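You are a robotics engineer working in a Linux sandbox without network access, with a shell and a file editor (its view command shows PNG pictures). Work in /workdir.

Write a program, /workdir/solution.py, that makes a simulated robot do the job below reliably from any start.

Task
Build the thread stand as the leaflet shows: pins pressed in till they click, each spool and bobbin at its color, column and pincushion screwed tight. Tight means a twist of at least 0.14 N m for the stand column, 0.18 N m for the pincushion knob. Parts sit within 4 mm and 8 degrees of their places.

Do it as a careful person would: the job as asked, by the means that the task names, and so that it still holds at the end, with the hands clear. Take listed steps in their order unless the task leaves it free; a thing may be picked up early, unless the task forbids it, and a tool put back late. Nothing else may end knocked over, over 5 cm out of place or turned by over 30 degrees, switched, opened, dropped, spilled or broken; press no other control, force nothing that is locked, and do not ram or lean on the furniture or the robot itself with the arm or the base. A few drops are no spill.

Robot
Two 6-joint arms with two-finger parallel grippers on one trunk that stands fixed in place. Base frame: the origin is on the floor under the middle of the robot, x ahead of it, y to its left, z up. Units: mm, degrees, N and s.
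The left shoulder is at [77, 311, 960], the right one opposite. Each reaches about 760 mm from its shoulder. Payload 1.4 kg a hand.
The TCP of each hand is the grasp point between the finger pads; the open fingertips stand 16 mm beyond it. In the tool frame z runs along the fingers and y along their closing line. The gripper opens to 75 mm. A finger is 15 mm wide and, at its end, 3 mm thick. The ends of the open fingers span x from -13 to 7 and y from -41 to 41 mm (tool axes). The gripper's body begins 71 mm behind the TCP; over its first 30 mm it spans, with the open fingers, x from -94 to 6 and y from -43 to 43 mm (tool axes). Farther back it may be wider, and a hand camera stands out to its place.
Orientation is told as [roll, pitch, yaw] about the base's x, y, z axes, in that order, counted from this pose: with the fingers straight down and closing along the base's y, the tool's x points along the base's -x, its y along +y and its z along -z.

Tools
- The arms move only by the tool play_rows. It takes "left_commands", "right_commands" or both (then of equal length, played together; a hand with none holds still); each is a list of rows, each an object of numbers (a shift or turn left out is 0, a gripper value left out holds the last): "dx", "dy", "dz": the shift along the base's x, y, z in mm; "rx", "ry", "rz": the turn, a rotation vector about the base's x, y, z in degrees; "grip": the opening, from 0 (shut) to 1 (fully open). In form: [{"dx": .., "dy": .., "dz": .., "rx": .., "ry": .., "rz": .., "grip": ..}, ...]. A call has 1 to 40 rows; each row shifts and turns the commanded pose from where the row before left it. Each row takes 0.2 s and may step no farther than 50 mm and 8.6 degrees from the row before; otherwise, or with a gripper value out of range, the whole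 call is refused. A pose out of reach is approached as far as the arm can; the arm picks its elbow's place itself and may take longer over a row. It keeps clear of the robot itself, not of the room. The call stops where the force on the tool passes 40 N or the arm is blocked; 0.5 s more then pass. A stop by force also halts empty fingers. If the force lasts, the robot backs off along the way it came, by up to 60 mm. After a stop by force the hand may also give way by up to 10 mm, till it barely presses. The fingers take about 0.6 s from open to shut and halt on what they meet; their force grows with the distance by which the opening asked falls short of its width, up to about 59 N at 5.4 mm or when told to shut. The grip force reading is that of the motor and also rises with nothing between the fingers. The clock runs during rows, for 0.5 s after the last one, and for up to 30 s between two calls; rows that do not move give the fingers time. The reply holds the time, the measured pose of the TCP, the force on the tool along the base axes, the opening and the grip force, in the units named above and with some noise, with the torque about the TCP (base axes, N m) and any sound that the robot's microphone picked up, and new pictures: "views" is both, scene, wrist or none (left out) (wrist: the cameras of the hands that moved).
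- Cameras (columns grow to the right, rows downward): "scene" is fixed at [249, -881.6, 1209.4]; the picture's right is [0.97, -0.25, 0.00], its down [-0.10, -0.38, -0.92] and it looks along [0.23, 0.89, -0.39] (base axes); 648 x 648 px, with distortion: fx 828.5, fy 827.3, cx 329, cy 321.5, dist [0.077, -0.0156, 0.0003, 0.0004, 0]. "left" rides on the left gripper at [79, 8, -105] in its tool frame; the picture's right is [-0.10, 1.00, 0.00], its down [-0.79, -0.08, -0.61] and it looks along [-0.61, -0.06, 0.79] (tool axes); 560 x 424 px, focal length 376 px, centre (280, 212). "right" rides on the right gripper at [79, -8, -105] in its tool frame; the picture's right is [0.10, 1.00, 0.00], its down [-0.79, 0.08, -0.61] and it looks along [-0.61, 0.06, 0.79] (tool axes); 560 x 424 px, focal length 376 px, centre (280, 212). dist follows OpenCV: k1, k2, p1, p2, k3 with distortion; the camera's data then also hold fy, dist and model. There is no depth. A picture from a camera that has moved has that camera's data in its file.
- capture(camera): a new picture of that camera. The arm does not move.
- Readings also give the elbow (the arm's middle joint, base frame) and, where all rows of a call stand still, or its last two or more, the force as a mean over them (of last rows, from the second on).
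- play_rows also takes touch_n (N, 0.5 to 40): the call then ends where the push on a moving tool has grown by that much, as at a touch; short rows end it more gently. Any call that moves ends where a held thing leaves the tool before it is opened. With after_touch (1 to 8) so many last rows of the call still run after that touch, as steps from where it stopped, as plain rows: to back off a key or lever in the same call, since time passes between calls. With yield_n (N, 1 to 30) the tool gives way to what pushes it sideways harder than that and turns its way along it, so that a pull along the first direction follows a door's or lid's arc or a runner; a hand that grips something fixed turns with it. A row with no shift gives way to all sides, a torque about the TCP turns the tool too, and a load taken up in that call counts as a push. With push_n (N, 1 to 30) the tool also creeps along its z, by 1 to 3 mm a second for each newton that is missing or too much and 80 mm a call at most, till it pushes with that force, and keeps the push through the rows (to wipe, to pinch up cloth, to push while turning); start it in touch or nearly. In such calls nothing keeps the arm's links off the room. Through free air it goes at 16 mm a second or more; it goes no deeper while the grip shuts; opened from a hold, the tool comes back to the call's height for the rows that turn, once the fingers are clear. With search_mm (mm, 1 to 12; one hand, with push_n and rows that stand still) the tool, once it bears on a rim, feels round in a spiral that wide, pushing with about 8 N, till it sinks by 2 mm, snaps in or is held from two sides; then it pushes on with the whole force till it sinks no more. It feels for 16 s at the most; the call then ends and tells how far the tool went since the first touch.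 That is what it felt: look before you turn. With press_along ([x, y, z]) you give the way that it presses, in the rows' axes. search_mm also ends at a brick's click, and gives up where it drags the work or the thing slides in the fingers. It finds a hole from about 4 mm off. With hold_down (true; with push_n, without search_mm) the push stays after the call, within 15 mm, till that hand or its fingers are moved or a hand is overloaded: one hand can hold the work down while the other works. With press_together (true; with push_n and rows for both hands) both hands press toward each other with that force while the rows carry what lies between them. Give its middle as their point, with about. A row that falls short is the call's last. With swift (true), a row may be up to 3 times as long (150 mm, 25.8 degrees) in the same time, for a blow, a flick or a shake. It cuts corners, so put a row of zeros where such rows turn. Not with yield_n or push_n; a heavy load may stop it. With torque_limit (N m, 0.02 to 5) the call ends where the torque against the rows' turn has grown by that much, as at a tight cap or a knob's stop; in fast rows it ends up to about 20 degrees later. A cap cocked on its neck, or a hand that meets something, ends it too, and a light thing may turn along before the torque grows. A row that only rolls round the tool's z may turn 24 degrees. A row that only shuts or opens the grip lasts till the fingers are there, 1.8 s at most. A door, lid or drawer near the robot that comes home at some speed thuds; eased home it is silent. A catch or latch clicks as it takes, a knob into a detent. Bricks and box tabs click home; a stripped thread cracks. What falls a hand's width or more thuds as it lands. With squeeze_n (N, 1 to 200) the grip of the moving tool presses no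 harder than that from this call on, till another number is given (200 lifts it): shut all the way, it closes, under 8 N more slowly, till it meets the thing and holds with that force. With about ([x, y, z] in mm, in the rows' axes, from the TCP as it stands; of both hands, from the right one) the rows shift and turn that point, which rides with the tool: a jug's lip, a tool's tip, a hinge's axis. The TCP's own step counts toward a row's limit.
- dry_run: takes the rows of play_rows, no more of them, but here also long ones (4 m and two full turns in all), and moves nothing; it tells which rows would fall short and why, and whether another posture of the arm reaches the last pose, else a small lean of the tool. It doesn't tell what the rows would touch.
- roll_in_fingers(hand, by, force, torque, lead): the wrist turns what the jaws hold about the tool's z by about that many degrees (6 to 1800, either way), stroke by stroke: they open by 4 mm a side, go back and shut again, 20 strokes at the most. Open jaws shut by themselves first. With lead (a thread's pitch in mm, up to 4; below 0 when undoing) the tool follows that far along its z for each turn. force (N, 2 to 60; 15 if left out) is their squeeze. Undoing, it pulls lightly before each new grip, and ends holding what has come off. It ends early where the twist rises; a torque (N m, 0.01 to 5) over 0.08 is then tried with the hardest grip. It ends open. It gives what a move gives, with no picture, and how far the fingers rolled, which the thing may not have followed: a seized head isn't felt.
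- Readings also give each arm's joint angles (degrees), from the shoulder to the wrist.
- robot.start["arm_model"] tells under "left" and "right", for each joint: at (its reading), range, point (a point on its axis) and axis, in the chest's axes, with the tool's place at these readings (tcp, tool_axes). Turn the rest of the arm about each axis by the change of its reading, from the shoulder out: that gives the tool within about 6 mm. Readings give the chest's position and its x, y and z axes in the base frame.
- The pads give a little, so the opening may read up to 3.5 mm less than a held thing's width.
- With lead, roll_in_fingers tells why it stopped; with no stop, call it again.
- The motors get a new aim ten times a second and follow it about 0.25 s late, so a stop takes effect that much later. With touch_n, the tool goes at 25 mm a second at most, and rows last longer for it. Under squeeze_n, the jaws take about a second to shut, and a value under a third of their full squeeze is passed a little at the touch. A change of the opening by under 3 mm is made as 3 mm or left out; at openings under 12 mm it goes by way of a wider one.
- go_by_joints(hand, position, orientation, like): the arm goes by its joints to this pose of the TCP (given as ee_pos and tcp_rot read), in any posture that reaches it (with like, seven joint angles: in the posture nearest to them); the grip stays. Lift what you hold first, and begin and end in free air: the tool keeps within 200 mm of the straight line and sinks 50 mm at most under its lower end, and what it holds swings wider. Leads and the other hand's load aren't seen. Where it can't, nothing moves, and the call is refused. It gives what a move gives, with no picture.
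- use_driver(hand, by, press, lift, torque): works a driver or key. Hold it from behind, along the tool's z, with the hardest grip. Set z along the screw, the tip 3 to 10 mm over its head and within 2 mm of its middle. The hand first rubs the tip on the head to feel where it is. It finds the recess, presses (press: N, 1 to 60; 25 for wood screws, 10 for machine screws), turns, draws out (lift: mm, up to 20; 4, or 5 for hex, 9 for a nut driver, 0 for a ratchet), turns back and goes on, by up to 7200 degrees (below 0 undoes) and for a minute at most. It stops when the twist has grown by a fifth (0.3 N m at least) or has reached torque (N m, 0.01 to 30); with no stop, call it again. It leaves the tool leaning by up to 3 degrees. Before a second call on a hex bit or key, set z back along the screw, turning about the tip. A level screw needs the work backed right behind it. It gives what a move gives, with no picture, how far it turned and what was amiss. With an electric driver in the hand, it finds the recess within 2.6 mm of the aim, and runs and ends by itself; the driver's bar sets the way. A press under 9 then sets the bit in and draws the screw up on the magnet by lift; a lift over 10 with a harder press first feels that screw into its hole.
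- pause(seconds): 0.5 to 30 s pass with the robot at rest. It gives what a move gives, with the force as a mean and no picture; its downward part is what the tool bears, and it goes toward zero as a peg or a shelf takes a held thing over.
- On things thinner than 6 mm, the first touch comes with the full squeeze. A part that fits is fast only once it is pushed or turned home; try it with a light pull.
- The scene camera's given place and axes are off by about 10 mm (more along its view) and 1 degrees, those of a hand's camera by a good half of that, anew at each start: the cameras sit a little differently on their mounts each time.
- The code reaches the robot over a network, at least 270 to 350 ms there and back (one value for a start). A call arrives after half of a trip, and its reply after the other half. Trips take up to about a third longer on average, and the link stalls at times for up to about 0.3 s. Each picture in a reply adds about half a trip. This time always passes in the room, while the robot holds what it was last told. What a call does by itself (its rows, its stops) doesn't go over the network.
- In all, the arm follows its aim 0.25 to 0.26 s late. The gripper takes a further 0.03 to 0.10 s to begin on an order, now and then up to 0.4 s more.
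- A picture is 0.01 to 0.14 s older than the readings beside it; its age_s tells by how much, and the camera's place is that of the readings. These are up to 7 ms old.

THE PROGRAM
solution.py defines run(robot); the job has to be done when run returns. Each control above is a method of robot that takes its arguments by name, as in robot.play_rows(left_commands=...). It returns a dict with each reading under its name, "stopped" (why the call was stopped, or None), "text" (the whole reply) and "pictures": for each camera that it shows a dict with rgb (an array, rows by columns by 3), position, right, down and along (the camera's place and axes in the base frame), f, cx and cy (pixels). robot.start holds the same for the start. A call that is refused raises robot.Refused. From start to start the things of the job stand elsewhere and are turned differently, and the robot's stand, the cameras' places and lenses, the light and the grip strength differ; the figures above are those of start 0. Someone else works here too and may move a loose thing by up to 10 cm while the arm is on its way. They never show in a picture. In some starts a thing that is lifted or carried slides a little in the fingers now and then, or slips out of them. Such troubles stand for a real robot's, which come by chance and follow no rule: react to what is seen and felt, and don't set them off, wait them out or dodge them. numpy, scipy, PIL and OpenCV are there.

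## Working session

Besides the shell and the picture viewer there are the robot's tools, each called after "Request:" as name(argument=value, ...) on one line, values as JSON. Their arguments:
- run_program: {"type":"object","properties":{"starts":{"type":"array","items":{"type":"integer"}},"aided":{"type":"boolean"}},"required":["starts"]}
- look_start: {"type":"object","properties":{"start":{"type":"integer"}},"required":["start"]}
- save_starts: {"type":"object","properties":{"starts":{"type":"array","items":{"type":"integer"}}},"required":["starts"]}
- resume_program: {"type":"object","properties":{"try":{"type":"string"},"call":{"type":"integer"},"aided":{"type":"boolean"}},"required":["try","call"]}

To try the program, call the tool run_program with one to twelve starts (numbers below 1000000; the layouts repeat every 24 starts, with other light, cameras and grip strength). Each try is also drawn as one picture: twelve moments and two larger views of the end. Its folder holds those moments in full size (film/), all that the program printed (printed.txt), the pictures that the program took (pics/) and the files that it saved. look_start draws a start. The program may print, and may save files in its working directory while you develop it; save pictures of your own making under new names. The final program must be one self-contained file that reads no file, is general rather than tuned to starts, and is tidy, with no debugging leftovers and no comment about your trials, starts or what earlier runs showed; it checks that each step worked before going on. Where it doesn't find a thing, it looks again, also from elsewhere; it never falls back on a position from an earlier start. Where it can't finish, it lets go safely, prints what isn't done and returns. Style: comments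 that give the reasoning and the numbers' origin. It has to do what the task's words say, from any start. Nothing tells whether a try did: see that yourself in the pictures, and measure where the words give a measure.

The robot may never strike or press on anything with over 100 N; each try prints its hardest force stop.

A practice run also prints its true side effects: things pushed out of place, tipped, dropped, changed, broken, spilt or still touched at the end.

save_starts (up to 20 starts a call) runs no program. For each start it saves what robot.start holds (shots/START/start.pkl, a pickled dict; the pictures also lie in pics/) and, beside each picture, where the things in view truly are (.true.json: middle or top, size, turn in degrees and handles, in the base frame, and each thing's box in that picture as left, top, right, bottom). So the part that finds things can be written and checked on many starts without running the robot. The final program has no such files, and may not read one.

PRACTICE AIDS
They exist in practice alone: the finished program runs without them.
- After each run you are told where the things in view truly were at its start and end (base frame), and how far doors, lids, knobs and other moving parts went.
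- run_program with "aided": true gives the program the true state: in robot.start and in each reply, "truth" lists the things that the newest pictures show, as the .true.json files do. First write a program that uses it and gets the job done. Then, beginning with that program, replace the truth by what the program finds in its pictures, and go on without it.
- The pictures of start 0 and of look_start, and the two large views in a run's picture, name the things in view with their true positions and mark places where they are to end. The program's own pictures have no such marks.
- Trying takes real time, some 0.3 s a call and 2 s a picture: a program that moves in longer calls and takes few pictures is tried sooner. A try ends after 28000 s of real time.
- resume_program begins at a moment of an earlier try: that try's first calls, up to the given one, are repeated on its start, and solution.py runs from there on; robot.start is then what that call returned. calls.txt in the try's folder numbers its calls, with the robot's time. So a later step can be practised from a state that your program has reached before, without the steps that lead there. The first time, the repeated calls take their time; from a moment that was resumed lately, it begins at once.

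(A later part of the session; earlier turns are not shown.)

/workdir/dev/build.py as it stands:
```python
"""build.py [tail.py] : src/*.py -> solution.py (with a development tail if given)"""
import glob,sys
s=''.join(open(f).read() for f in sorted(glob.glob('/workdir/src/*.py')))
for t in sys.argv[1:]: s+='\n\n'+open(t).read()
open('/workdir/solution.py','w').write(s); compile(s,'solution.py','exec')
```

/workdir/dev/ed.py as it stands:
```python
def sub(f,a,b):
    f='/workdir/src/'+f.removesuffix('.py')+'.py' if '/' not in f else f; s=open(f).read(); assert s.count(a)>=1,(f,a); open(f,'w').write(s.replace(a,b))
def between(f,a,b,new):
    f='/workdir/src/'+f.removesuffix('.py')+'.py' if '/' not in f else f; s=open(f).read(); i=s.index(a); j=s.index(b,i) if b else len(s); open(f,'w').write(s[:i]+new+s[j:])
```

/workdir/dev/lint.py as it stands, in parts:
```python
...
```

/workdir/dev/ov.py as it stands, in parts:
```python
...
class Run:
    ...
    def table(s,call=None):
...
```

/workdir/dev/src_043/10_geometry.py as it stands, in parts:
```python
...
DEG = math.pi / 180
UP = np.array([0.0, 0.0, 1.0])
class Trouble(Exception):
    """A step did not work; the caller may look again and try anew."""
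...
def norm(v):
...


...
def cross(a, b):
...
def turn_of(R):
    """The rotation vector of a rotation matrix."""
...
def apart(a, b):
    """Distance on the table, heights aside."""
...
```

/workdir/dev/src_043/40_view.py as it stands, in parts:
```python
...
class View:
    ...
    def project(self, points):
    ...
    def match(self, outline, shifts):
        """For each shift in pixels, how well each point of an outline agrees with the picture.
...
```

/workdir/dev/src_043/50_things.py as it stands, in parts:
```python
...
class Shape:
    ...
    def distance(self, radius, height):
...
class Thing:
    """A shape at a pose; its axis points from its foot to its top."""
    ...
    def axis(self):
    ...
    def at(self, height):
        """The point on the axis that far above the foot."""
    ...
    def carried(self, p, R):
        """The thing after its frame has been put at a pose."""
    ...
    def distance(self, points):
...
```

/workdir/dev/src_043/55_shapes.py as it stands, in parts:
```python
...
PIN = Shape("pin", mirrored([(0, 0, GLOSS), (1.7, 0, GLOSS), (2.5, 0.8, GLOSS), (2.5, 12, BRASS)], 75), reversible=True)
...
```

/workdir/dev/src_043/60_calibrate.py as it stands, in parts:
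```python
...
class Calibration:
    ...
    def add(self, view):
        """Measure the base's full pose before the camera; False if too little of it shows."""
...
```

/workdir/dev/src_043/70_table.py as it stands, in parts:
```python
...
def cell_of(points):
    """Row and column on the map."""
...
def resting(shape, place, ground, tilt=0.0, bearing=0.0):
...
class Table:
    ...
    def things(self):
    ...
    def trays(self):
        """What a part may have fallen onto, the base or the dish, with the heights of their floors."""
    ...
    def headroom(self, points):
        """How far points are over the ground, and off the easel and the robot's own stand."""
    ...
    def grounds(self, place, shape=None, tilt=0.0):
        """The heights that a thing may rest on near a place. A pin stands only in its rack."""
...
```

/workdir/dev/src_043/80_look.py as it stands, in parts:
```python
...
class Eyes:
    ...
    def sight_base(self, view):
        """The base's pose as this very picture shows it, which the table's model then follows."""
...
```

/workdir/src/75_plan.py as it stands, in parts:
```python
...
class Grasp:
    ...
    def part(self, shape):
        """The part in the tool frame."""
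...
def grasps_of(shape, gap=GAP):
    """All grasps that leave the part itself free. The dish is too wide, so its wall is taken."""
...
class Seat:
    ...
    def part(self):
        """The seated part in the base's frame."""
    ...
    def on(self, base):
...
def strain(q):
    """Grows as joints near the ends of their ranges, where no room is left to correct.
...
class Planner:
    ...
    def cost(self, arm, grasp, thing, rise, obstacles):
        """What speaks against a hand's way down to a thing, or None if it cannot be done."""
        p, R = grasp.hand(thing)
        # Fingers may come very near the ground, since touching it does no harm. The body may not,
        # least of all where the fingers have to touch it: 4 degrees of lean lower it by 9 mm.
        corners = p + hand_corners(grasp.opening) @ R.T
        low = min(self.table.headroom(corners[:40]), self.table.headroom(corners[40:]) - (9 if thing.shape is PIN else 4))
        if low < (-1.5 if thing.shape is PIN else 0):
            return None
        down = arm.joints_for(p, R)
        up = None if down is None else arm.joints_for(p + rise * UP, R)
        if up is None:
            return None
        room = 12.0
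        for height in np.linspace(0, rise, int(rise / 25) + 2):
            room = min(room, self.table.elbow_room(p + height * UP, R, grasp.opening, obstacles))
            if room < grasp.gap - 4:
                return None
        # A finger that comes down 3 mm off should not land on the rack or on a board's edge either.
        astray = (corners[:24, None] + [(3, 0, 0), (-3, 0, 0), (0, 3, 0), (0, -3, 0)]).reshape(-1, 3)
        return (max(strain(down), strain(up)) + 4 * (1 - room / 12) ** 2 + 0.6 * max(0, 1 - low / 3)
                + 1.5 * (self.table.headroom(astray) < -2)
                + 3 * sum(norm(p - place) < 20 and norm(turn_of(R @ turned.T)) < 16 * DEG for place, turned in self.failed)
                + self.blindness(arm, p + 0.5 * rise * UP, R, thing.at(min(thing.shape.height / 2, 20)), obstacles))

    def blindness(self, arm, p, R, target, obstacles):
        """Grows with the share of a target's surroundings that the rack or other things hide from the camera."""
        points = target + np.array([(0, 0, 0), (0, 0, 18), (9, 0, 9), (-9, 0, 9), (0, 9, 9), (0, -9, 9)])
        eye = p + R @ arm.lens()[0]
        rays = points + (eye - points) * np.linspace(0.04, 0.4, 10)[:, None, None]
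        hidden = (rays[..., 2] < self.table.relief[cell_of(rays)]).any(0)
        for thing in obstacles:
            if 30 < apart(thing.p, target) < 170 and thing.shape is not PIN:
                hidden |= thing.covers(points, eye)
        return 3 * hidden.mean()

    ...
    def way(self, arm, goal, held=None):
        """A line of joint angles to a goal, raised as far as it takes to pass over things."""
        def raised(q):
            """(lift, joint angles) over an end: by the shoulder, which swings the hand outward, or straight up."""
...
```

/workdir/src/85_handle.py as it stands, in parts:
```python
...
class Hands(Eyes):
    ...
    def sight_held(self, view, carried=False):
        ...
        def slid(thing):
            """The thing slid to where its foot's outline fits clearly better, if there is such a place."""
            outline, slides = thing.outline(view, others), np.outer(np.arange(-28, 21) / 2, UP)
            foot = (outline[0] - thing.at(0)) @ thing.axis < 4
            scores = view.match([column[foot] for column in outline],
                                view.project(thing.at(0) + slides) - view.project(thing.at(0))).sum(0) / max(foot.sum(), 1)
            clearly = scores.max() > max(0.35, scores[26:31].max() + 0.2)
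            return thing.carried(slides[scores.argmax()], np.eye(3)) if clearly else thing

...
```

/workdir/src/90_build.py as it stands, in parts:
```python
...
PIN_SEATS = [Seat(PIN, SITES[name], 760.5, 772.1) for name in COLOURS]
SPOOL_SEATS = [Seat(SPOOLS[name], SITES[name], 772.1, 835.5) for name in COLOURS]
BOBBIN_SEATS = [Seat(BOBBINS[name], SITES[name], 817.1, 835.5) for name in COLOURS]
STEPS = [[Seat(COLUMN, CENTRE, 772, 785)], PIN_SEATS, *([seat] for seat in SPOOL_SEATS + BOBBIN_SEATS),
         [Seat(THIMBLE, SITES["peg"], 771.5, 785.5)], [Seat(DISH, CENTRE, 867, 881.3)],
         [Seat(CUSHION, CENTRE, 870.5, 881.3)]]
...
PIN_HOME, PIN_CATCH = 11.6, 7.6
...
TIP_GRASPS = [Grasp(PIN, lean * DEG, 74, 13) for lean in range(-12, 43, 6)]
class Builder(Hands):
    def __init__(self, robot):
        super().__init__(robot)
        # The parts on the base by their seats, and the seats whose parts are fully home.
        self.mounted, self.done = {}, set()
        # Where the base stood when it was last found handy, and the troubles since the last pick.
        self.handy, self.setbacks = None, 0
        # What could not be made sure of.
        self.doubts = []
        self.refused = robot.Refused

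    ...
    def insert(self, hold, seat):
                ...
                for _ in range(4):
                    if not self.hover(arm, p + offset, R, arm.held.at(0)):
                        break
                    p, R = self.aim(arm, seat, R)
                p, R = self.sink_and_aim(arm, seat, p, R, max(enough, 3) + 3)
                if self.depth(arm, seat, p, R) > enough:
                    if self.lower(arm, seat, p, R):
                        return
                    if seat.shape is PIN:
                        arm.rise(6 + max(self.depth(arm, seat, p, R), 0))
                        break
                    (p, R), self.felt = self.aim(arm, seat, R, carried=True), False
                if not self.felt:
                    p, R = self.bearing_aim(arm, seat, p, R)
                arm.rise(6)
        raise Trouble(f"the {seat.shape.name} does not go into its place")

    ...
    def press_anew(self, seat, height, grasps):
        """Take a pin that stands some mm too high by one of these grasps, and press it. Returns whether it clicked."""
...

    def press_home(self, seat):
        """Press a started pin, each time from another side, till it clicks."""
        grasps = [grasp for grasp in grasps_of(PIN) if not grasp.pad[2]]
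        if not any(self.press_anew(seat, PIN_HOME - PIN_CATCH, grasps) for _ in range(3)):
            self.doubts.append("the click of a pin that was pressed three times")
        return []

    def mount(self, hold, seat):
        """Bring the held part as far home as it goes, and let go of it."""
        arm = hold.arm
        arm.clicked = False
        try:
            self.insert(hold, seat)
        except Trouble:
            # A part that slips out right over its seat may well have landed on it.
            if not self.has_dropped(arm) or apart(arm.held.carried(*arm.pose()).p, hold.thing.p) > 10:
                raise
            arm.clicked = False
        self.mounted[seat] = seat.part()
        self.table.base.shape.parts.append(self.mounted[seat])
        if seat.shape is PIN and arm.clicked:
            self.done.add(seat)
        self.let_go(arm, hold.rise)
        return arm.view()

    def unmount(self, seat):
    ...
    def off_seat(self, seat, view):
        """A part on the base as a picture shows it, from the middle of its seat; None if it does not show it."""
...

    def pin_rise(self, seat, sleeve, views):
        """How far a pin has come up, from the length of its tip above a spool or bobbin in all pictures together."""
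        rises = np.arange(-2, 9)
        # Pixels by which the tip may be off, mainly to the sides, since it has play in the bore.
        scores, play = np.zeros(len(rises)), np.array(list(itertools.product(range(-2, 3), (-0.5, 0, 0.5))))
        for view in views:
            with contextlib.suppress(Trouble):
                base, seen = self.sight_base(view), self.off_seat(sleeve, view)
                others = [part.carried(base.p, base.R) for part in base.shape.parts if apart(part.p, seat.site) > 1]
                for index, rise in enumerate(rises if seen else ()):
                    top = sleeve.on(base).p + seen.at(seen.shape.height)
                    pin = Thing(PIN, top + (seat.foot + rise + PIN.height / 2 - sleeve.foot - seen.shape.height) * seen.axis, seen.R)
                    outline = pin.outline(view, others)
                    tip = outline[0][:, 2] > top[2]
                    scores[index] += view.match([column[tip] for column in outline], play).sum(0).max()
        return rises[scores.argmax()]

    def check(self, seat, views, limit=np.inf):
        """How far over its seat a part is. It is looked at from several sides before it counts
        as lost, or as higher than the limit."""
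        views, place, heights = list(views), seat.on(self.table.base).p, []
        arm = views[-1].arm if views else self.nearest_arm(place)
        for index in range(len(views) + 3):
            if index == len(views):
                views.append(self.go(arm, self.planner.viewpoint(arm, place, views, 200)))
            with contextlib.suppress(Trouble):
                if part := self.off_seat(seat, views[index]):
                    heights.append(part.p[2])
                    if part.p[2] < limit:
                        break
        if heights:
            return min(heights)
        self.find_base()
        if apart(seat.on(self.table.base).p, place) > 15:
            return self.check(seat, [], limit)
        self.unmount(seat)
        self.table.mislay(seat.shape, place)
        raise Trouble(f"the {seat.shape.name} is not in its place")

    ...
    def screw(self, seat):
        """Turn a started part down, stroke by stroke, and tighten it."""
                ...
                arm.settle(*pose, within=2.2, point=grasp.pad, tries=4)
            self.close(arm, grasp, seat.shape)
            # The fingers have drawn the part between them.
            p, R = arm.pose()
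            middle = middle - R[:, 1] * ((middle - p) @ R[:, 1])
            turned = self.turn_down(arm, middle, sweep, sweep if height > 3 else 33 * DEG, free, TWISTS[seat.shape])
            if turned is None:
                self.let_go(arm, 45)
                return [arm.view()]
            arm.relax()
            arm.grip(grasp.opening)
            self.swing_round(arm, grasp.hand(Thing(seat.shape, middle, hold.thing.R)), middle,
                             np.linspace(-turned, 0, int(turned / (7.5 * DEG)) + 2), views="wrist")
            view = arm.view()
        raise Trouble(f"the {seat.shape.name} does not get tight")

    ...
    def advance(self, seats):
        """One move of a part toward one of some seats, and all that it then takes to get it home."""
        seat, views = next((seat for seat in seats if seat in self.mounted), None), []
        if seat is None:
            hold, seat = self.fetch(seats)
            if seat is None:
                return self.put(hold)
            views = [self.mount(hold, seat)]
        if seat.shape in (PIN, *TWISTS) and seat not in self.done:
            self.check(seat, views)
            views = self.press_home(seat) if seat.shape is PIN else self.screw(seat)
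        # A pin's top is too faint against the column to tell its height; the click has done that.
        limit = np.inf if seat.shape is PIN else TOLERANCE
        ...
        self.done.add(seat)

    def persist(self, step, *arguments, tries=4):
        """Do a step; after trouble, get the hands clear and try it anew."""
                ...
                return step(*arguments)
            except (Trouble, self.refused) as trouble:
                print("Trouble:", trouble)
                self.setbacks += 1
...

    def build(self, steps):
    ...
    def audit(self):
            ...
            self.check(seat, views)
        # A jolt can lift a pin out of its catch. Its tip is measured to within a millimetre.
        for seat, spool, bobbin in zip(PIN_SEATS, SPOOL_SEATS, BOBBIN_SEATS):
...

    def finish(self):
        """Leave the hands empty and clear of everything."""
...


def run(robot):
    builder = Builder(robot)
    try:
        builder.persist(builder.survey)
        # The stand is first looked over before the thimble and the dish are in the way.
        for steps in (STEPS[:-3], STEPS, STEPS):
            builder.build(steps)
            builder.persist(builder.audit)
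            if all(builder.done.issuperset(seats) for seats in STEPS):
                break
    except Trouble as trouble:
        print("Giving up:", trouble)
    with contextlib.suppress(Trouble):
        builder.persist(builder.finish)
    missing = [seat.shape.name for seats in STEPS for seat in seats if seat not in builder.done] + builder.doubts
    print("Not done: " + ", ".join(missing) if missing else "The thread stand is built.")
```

```bash
cd /workdir; cat src/70_table.py
```

```text
# ---------------------------------------------------------------------------
# The table and what is on it. Pictures laid onto a level agree on a material
# only where it truly is at that height; shapes are then tried at such spots.
# ---------------------------------------------------------------------------

MAP_X, MAP_Y = np.meshgrid(*(corner + CELL * np.arange(size) for corner, size in zip(MAP_CORNER, MAP_SIZE)))
# The pins stand in a rack, with their feet 4 mm over its board.
RACK_FLOOR, RACK_TOP = 762.0, 778.0
# The tilts (degrees) at which the tapered parts rest on level ground.
FLAT_TILTS = {THIMBLE: (0, 94, 180), CUSHION: (0, 65, 87, 107)}
# For each shape: the tilts that it can rest at, its tell-tale material, and the
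# levels at which that shows. A bobbin may also lean on a board's edge.
SIGNS = {DISH: [((0, 180), TEAL, (761,))],
         CUSHION: [(FLAT_TILTS[CUSHION], PINK, (765, 778, 791))],
         COLUMN: [((0,), WOOD, (800, 825, 845)), ((90,), WOOD, (758, 770))],
         PIN: [((0,), WARM_SPOT, (800, 810, 820, 830)), ((90,), WARM_SPOT, (753,)),
               ((90,), WARM_SPOT, (761,))],
         THIMBLE: [((0, 180), GREY_SPOT, (779,)), (FLAT_TILTS[THIMBLE], GREY_SPOT, (759, 767))]}
SIGNS.update({SPOOLS[name]: [((0, 90), colour, (764, 772))] for name, colour in COLOURS.items()})
SIGNS.update({BOBBINS[name]: [((0, 35, 90), colour, (760,))] for name, colour in COLOURS.items()})


def votes(views, material, levels):
    """For each cell of the map, the share of the pictures that show a material; near ones count more."""
    hits, seen = 0.0, 0.25 * len(levels)
    for view in views:
        weight = np.minimum(1, 350 / np.sqrt((MAP_X - view.eye[0]) ** 2 + (MAP_Y - view.eye[1]) ** 2
                                             + (TABLE - view.eye[2]) ** 2)) ** 3
        for z in levels:
            labels = from_above(view, z)
            hits += weight * (labels & material > 0) * (labels & HIDDEN == 0)
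            seen += weight * (labels & HIDDEN == 0)
    return (hits / seen).astype(np.float32)


def cell_of(points):
    """Row and column on the map."""
    cells = np.clip((points[..., :2] - MAP_CORNER) / CELL + 0.5, 0, np.array(MAP_SIZE) - 1).astype(int)
    return cells[..., 1], cells[..., 0]


def cells_from(p):
    return np.hypot(MAP_X - p[0], MAP_Y - p[1])


def opened(mask, cells):
    """A mask without what is narrower than so many cells."""
    return cv2.morphologyEx(mask.astype(np.uint8), cv2.MORPH_OPEN, np.ones((cells, cells), np.uint8))


def rectangles(mask, least_area):
    """A mask of the rectangles round the larger blobs of another."""
    filled = np.zeros(mask.shape, np.uint8)
    for outline in cv2.findContours(mask, cv2.RETR_EXTERNAL, cv2.CHAIN_APPROX_NONE)[0]:
        if cv2.contourArea(outline) * CELL ** 2 > least_area:
            cv2.fillConvexPoly(filled, np.round(cv2.boxPoints(cv2.minAreaRect(outline))).astype(np.int32), 1)
    return filled > 0


def room_in(mask):
    """How far (mm) each cell is from the nearest one outside a mask."""
    return CELL * cv2.distanceTransform(mask.astype(np.uint8), cv2.DIST_L2, 5).clip(0, 1000)


def resting(shape, place, ground, tilt=0.0, bearing=0.0):
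    return Thing(shape, at_height(place, ground + shape.rest_height(tilt)), rot_z(bearing) @ rot_y(tilt))


def merit(thing):
    """Edges found speak for a fit, and those that should be there but are not against it."""
    return thing.evidence - 0.3 * thing.in_sight


def least_support(thing):
    """How much of a thing's outline close pictures have to show. Any straight edge is half of a lying pin's."""
    return 0.6 if thing.shape is PIN and abs(thing.axis[2]) < 0.5 else 0.45


class Table:
    """The ground, the base with what has been fitted to it, and the parts that lie loose."""

    def __init__(self, base, views):
        fixed = [Thing(STUD, at_height(UP, (BASE.height + STUD.height) / 2), np.eye(3)),
                 Thing(PEG, at_height(SITES["peg"], (BASE.height + PEG.height) / 2), np.eye(3))]
        self.base, self.loose, self.rack = Thing(BaseShape(fixed), base.p, base.R), [], []
        off_base = cells_from(base.p) > BASE.radius + 9
        # A board is about 245 by 185 mm.
        wood = (votes(views, BOARD, (BOARD_TOP,)) > 0.55) & off_base
        boards = rectangles(opened(wood, 4), 15000)
        self.level = np.where(boards, BOARD_TOP, TABLE)
        self.relief = cv2.dilate(self.level, np.ones((3, 3), np.uint8))
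        # The top is the hull of the pale area round the base and the boards. Its front edge is
        # where that area mostly ends before the base, since the floor may be pale in places.
        pale = opened(votes(views, PALE, (TABLE,)) > 0.8, 9)
        blobs = cv2.connectedComponents(pale | (room_in(off_base & ~boards) < 12).astype(np.uint8))[1]
        area = (blobs == blobs[cell_of(base.p)]).astype(np.uint8)
        front = np.median(MAP_X[0, area[abs(MAP_Y[:, 0] - base.p[1]) < 200].argmax(1)])
        self.top = (cv2.fillConvexPoly(area, cv2.convexHull(cv2.findNonZero(area)), 1) > 0) & (MAP_X > front)
        self.inland = room_in(self.top)
        # Bare ground shows neither the boards' little pegs nor anything else; the base covers such ground.
        self.bare = np.where(boards, wood, (pale > 0) | (cells_from(base.p) < BASE.radius + 25)) & self.top
        # The leaflet's easel stands behind all this and leans back.
        self.easel = max(base.p[0] + BASE.radius + 8, MAP_X[boards].max(initial=0) + 25)

    def take(self, thing):
        """A part leaves the table. The column leaves a little peg behind, and the pins their rack,
        which is 28 mm wide and ends 17 mm beyond them."""
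        self.loose = [other for other in self.loose if other is not thing]
        if thing.shape is COLUMN and thing.axis[2] > 0.9:
            self.relief[cells_from(thing.p) < 7] = BOARD_TOP + 12
        if thing.shape is PIN and abs(thing.axis[2]) > 0.9:
            for other in [site for site in self.rack if 30 < apart(site, thing.p) < 160]:
                (x, y, _), (dx, dy, _) = (thing.p + other) / 2, unit(at_height(thing.p - other, 0))
                along, across = (MAP_X - x) * dx + (MAP_Y - y) * dy, (MAP_X - x) * dy - (MAP_Y - y) * dx
                self.relief[(abs(along) < apart(thing.p, other) / 2 + 17) & (abs(across) < 14)] = RACK_TOP
            self.rack.append(thing.p)

    def mislay(self, shape, place):
        """A part has fallen, most likely not far from a place."""
        self.loose.append(resting(shape, place, self.grounds(place)[-1], 90 * DEG * (shape in (PIN, COLUMN))))

    def move_base(self, shift, by):
        """The base is slid and turned, with whatever lies on it."""
        old = self.base
        self.base = Thing(old.shape, old.p + shift, rot_z(by) @ old.R)
        for thing in self.loose:
            if apart(thing.p, old.p) < BASE.radius:
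                thing.p, thing.R = self.base.p + rot_z(by) @ (thing.p - old.p), rot_z(by) @ thing.R

    def fitted(self):
        return [part.carried(self.base.p, self.base.R) for part in self.base.shape.parts]

    def things(self):
        return [self.base] + self.fitted() + self.loose

    def trays(self):
        """What a part may have fallen onto, the base or the dish, with the heights of their floors."""
        return [(self.base, BASE_TOP)] + [(thing, thing.at(DISH_FLOOR)[2]) for thing in self.things()
                                          if thing.shape is DISH and thing.axis[2] > 0.9]

    # -- Room for the hand

    def on_base(self, points):
        return ((points[:, :2] - self.base.p[:2]) ** 2).sum(1) < (BASE.radius + 3) ** 2

    def ground_under(self, points):
        return np.where(self.on_base(points), BASE_TOP + DISC_RISE, self.relief[cell_of(points)])

    def headroom(self, points):
        """How far points are over the ground, and off the easel and the robot's own stand."""
        x, _, z = points.T
        # The stand's slab reaches to x = 160 and z = 890; the arms refuse to come much nearer to the shoulders.
        return min((z - self.ground_under(points)).min(), (self.easel + 0.45 * (z - TABLE) - x).min() + 25,
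                   np.maximum(x - 190, z - 920).min(), np.maximum(x - 155, z - 1035).min())

    def elbow_room(self, p, R, opening, things, enough=12.0):
        """How far the hand is from some things, or `enough` if it is at least that."""
        if not things:
            return enough
        middles = hand_distance((np.array([thing.p for thing in things]) - p) @ R, opening)
        near = [thing.surface() for thing, gap in zip(things, middles) if gap < thing.shape.size + enough]
        return min(enough, hand_distance((np.vstack(near) - p) @ R, opening).min()) if near else enough

    # -- Finding things

    def grounds(self, place, shape=None, tilt=0.0):
        """The heights that a thing may rest on near a place. A pin stands only in its rack."""
        if shape is PIN and math.sin(tilt) < 0.1:
            return [RACK_FLOOR]
        ring = place + 15 * np.array([heading(a) for a in np.arange(8) * 45 * DEG])
        heights = np.unique(np.where(self.on_base(ring), BASE_TOP, self.level[cell_of(ring)])).tolist()
        return heights + [floor for tray, floor in self.trays()[1:] if shape and apart(tray.p, place) < DISH.radius]

    def spots(self, size, material, levels, views, count, tray=None, floor=BOARD_TOP):
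        """Where the pictures agree on a blob of a material, known things aside, on a tray or off them.

        Blobs count by their flatter curvature, so that edges do not; those far from the boards count less.
        """
        levels = np.add(levels, floor - BOARD_TOP)
        share = votes(views, material, levels)
        if tray:
            share[cells_from(tray.p) > tray.shape.radius] = 0
        for thing in self.things():
            for z in levels[:0] if tray and thing.shape is tray.shape else levels:
                share[thing.distance(np.dstack([MAP_X, MAP_Y, np.full(MAP_X.shape, z)])) < 4] = 0
        spread = max(0.6 * size, 3) / CELL
        share = cv2.GaussianBlur(share, (0, 0), spread)
        xx, yy, xy = (cv2.Sobel(share, -1, *order) / 4 for order in ((2, 0), (0, 2), (1, 1)))
        score = -spread ** 2 * ((xx + yy) / 2 + np.hypot((xx - yy) / 2, xy)) * self.top
        score /= 1 + (room_in(self.level == TABLE) / 150) ** 2
        spots = []
        while len(spots) < count and score.max() > 0.008:
            cell = np.unravel_index(score.argmax(), score.shape)
            spots.append(np.array([MAP_X[cell], MAP_Y[cell], np.mean(levels)]))
            score[cells_from(spots[-1]) < max(size, 10) + 6] = 0
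        return spots

    def hides(self, p, eye):
        """Whether a known thing stands between a point and an eye."""
        return any(thing.covers(p[None], eye)[0] and thing.distance(p) > 3 for thing in self.things())

    def plausible(self, thing, others=()):
        """Whether a thing is on the table, and not where a known thing is. It may lie on a tray,
        but a pin or a column that stands on the base has been fitted."""
        if thing.shape in (PIN, COLUMN) and abs(thing.axis[2]) > 0.6 and apart(thing.p, self.base.p) < BASE.radius:
            return False
        foot = thing.p[2] - thing.shape.rest_height(angle(thing.axis, UP))
        below = [tray.shape for tray, floor in self.trays() if foot > floor - 3 and tray.shape is not thing.shape]
        return self.inland[cell_of(thing.p)] > 9 and all(other.distance(thing.p) > 0.6 * thing.shape.radius + 2
                                                         for other in [*self.things(), *others] if other.shape not in below)

    def recognise(self, shape, tilts, spot, views):
        """The pose of a shape near a spot that best explains the nearest pictures of it."""
        views = [view for view in views
                 if not view.labels_at(view.project(spot)) & HIDDEN and not self.hides(spot, view.eye)]
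        views = sorted(views, key=lambda view: norm(view.eye - spot))[:6]
        if not views:
            return None
        others = [thing for thing in self.things() if apart(thing.p, spot) < 200]
        guesses = []
        for tilt in np.array(sorted(tilts)) * DEG:
            upright = math.sin(tilt) < 0.1
            # A long part has to be tried in finer steps.
            bearings = np.arange(0, 1 if upright else 180 if shape.reversible and tilt > 80 * DEG else 360,
                                 6 if shape in (PIN, COLUMN) else 22.5) * DEG
            span = 8 + (shape.radius if upright else shape.size) * 0.5
            tried = [search(resting(shape, spot, ground, tilt, bearing), views[:4], (span, span), others=others)
                     for ground in self.grounds(spot, shape, tilt) for bearing in bearings]
            guesses += sorted(tried, key=lambda thing: -thing.evidence)[:3]
        fits = [fit(guess, views, (4, 4, 2), (8, 8, 12), (5, 4, 3, 2), others=others) for guess in guesses]
        return max(fits, key=merit)

    def candidates(self, shape, views, count=5, undisturbed=False):
        """Where the pictures may show a shape that is not known yet, the likeliest first.

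        As long as nothing is disturbed, the pins and the column stand and the trays are bare.
        """
        signs = SIGNS[shape][:1 if undisturbed and shape in (PIN, COLUMN) else None]
        searches = [(sign, count) for sign in signs] + [(signs[-1], 3, *tray) for tray in self.trays() if not undisturbed]
        fits = [self.recognise(shape, tilts, spot, views) for (tilts, material, levels), *where in searches
                for spot in self.spots(shape.size if tilts == (90,) else shape.radius, material, levels, views, *where)]
        found = []
        for thing in sorted(filter(None, fits), key=merit, reverse=True):
            if thing.support > least_support(thing) - 0.15 and self.plausible(thing, found):
                found.append(thing)
        return found
```

```bash
cd /workdir; cat /tmp/a.txt; grep -n '.\{121,\}' src/*.py | cut -c1-200
```

```text
040_start147 [-1, 5, -1, -1, -1]
043_start177 [-1, 0, 2, -1, -1]
040_start135 [-1, 1, 0, -2, -1]
043_start160 [0, 2, 0, -2, -1]
src/50_things.py:230:            slopes.append(np.c_[slope, np.cross(points - anchor, slope), np.kron(np.eye(len(views))[index, :-1], slope)])
src/70_table.py:212:                                                         for other in [*self.things(), *others] if other.shape not in below)
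src/70_table.py:241:        searches = [(sign, count) for sign in signs] + [(signs[-1], 3, *tray) for tray in self.trays() if not undisturbed]
src/75_plan.py:122:        low = min(self.table.headroom(corners[:40]), self.table.headroom(corners[40:]) - (9 if thing.shape is PIN else 4))
src/75_plan.py:138:                + 3 * sum(norm(p - place) < 20 and norm(turn_of(R @ turned.T)) < 16 * DEG for place, turned in self.failed)
src/75_plan.py:345:        for first, last in sorted(itertools.product(raised(start), raised(goal)), key=lambda pair: pair[0][0] + pair[1][0]):
src/85_handle.py:131:                                view.project(thing.at(0) + slides) - view.project(thing.at(0))).sum(0) / max(foot.sum(), 1)
src/85_handle.py:201:        self.table.loose.append(left if left.axis[2] < 0.7 else resting(left.shape, left.at(0), self.table.grounds(left.p)[-1]))
src/90_build.py:305:                    pin = Thing(PIN, top + (seat.foot + rise + PIN.height / 2 - sleeve.foot - seen.shape.height) * seen.axis, seen.R)
```

```bash
cd /workdir/dev; cat > e45.py <<'EOF'
from ed import *
between('90_build','''    def pin_rise(self''','''    def check(self''','''    def pin_rise(self, seat, sleeve, views):
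        """How far a pin has come up, from the length of its tip above a spool or bobbin in all pictures together."""
        rises = np.arange(-2, 9)
        # The tip may be a pixel off, mainly to the sides, since it has play in the bore.
        scores, play = np.zeros(len(rises)), np.array(list(itertools.product((-1, 0, 1), (-0.5, 0, 0.5))))
        for view in views:
            with contextlib.suppress(Trouble):
                base, seen = self.sight_base(view), self.off_seat(sleeve, view)
                if seen is None:
                    continue
                others = [part.carried(base.p, base.R) for part in base.shape.parts if apart(part.p, seat.site) > 1]
                seen = seen.carried(sleeve.on(base).p, np.eye(3))
                for index, rise in enumerate(rises):
                    pin = Thing(PIN, seen.at(seat.foot + rise + PIN.height / 2 - sleeve.foot), seen.R)
                    outline = pin.outline(view, others)
                    tip = outline[0][:, 2] > seen.at(seen.shape.height)[2]
                    scores[index] += view.match([column[tip] for column in outline], play).sum(0).max()
        return rises[scores.argmax()]

''')
between('90_build','''        # A jolt can lift a pin''','''    def finish(self):''','''        # A jolt can lift a pin out of its catch. Its tip is measured to within a millimetre or two.
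        for seat, spool, bobbin in zip(PIN_SEATS, SPOOL_SEATS, BOBBIN_SEATS):
            sleeve = bobbin if bobbin in self.mounted else spool
            rise = self.pin_rise(seat, sleeve, views) if sleeve in self.mounted else 0
            if rise > 1 and self.pressed.count(seat) < 2:
                self.pressed.append(seat)
                self.press_anew(seat, max(rise, 3), TIP_GRASPS)
                raise Trouble(f"a pin had come up by {rise} mm")
            if rise > 2:
                self.doubts.add(f"the height of the pin under the {spool.shape.name}")

''')
sub('90_build','''        # What could not be made sure of.
        self.doubts = []
''','''        # The pins that had to be pressed by their tips, once for each time, and what could not be made sure of.
        self.pressed, self.doubts = [], set()
''')
between('90_build','''    def press_home(self, seat):''','''    def mount(self''','''    def press_home(self, seat):
        """Press a started pin, each time from another side, till it clicks."""
        grasps = [grasp for grasp in grasps_of(PIN) if not grasp.pad[2]]
        if not any(self.press_anew(seat, PIN_HOME - PIN_CATCH, grasps) for _ in range(3)):
            self.doubts.add("the click of a pin that was pressed three times")

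''')
sub('90_build','''            views = self.press_home(seat) if seat.shape is PIN else self.screw(seat)
''','''            if seat.shape is PIN:
                self.press_home(seat)
            views = [] if seat.shape is PIN else [self.screw(seat)]
''')
sub('90_build','''                return [arm.view()]
''','''                return arm.view()
''')
sub('90_build','''            except (Trouble, self.refused) as trouble:
''','''            # A picture that shows nothing of use can leave a fit with nothing to work on.
            except (Trouble, self.refused, ValueError, IndexError) as trouble:
''')
between('90_build','''def run(robot):''',None,'''def run(robot):
    builder = Builder(robot)
    try:
        builder.persist(builder.survey)
        # The stand is first looked over before the thimble and the dish are in the way.
        for steps in (STEPS[:-3], STEPS, STEPS):
            builder.build(steps)
            try:
                builder.persist(builder.audit, tries=6)
            except Trouble:
                builder.doubts.add("a look over the whole stand")
            if all(builder.done.issuperset(seats) for seats in STEPS):
                break
    except Trouble as trouble:
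        print("Giving up:", trouble)
    try:
        builder.persist(builder.finish)
    except Trouble:
        builder.doubts.add("clearing the hands away")
    missing = [seat.shape.name for seats in STEPS for seat in seats if seat not in builder.done] + sorted(builder.doubts)
    print("Not done: " + ", ".join(missing) if missing else "The thread stand is built.")
''')
# long lines
sub('50_things','''            slopes.append(np.c_[slope, np.cross(points - anchor, slope), np.kron(np.eye(len(views))[index, :-1], slope)])
''','''            own_camera = np.kron(np.eye(len(views))[index, :-1], slope)
            slopes.append(np.c_[slope, np.cross(points - anchor, slope), own_camera])
''')
between('70_table','''        return self.inland[cell_of(thing.p)] > 9 and all(''','''    def recognise''','''        gaps = [other.distance(thing.p) for other in [*self.things(), *others] if other.shape not in below]
        return self.inland[cell_of(thing.p)] > 9 and all(gap > 0.6 * thing.shape.radius + 2 for gap in gaps)

''')
sub('70_table','''        searches = [(sign, count) for sign in signs] + [(signs[-1], 3, *tray) for tray in self.trays() if not undisturbed]
''','''        searches = [(sign, count) for sign in signs]
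        searches += [(signs[-1], 3, *tray) for tray in self.trays() if not undisturbed]
''')
sub('75_plan','''        low = min(self.table.headroom(corners[:40]), self.table.headroom(corners[40:]) - (9 if thing.shape is PIN else 4))
''','''        fingers, body = self.table.headroom(corners[:40]), self.table.headroom(corners[40:])
        low = min(fingers, body - (9 if thing.shape is PIN else 4))
''')
between('75_plan','''        return (max(strain(down), strain(up))''','''    def blindness''','''        failures = sum(norm(p - place) < 20 and norm(turn_of(R @ turned.T)) < 16 * DEG for place, turned in self.failed)
        hidden = self.blindness(arm, p + 0.5 * rise * UP, R, thing.at(min(thing.shape.height / 2, 20)), obstacles)
        return (max(strain(down), strain(up)) + 4 * (1 - room / 12) ** 2 + 0.6 * max(0, 1 - low / 3)
                + 1.5 * (self.table.headroom(astray) < -2) + 3 * failures + hidden)

''')
sub('75_plan','''        for first, last in sorted(itertools.product(raised(start), raised(goal)), key=lambda pair: pair[0][0] + pair[1][0]):
''','''        pairs = itertools.product(raised(start), raised(goal))
        for first, last in sorted(pairs, key=lambda pair: pair[0][0] + pair[1][0]):
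''')
between('85_handle','''            scores = view.match([column[foot]''','''            clearly =''','''            pixels = view.project(thing.at(0) + slides) - view.project(thing.at(0))
            scores = view.match([column[foot] for column in outline], pixels).sum(0) / max(foot.sum(), 1)
''')
sub('85_handle','''        self.table.loose.append(left if left.axis[2] < 0.7 else resting(left.shape, left.at(0), self.table.grounds(left.p)[-1]))
''','''        if left.axis[2] >= 0.7:
            left = resting(left.shape, left.at(0), self.table.grounds(left.p)[-1])
        self.table.loose.append(left)
''')
sub('90_build','''    missing = [seat.shape.name for seats in STEPS for seat in seats if seat not in builder.done] + sorted(builder.doubts)
''','''    missing = [seat.shape.name for seats in STEPS for seat in seats if seat not in builder.done]
    missing += sorted(builder.doubts)
''')
EOF
python e45.py; python build.py; python lint.py; grep -n '.\{121,\}' ../src/*.py | cut -c1-200; pkill -f t34.py; (timeout 200 python t34.py b 043_start160 040_start135 > /tmp/a.txt 2>&1 &); timeout 200 python t34.py b 040_start147 043_start177; sleep 3; cat /tmp/a.txt
```

```text
040_start147 [-1, 5, -1, -1, -1]
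043_start177 [-1, 0, 2, -1, -1]
043_start160 [0, 2, 0, -2, -1]
040_start135 [-1, 1, 0, -2, -1]
```

```bash
cd /workdir; ls; ls runs | tail -20; cp -r src dev/src_046 2>/dev/null || ls dev | head -50; ls dev/src_046
```

```text
dev
pics
runs
shots
solution.py
src
start0
040_start149
040_start150
040_start151
041_start149
042_start149
043_start134
043_start149
043_start151
043_start160
043_start161
043_start162
043_start163
043_start164
043_start165
043_start172
043_start176
043_start177
044_start0
045_start1
045_start13
10_geometry.py
20_hand.py
30_arm.py
40_view.py
50_things.py
55_shapes.py
60_calibrate.py
70_table.py
75_plan.py
80_look.py
85_handle.py
90_build.py
```

```bash
cd /workdir/dev; python build.py trace.py; python lint.py | tail -5; wc -l ../solution.py
```

```text
once Refused
once say
2814 ../solution.py
```

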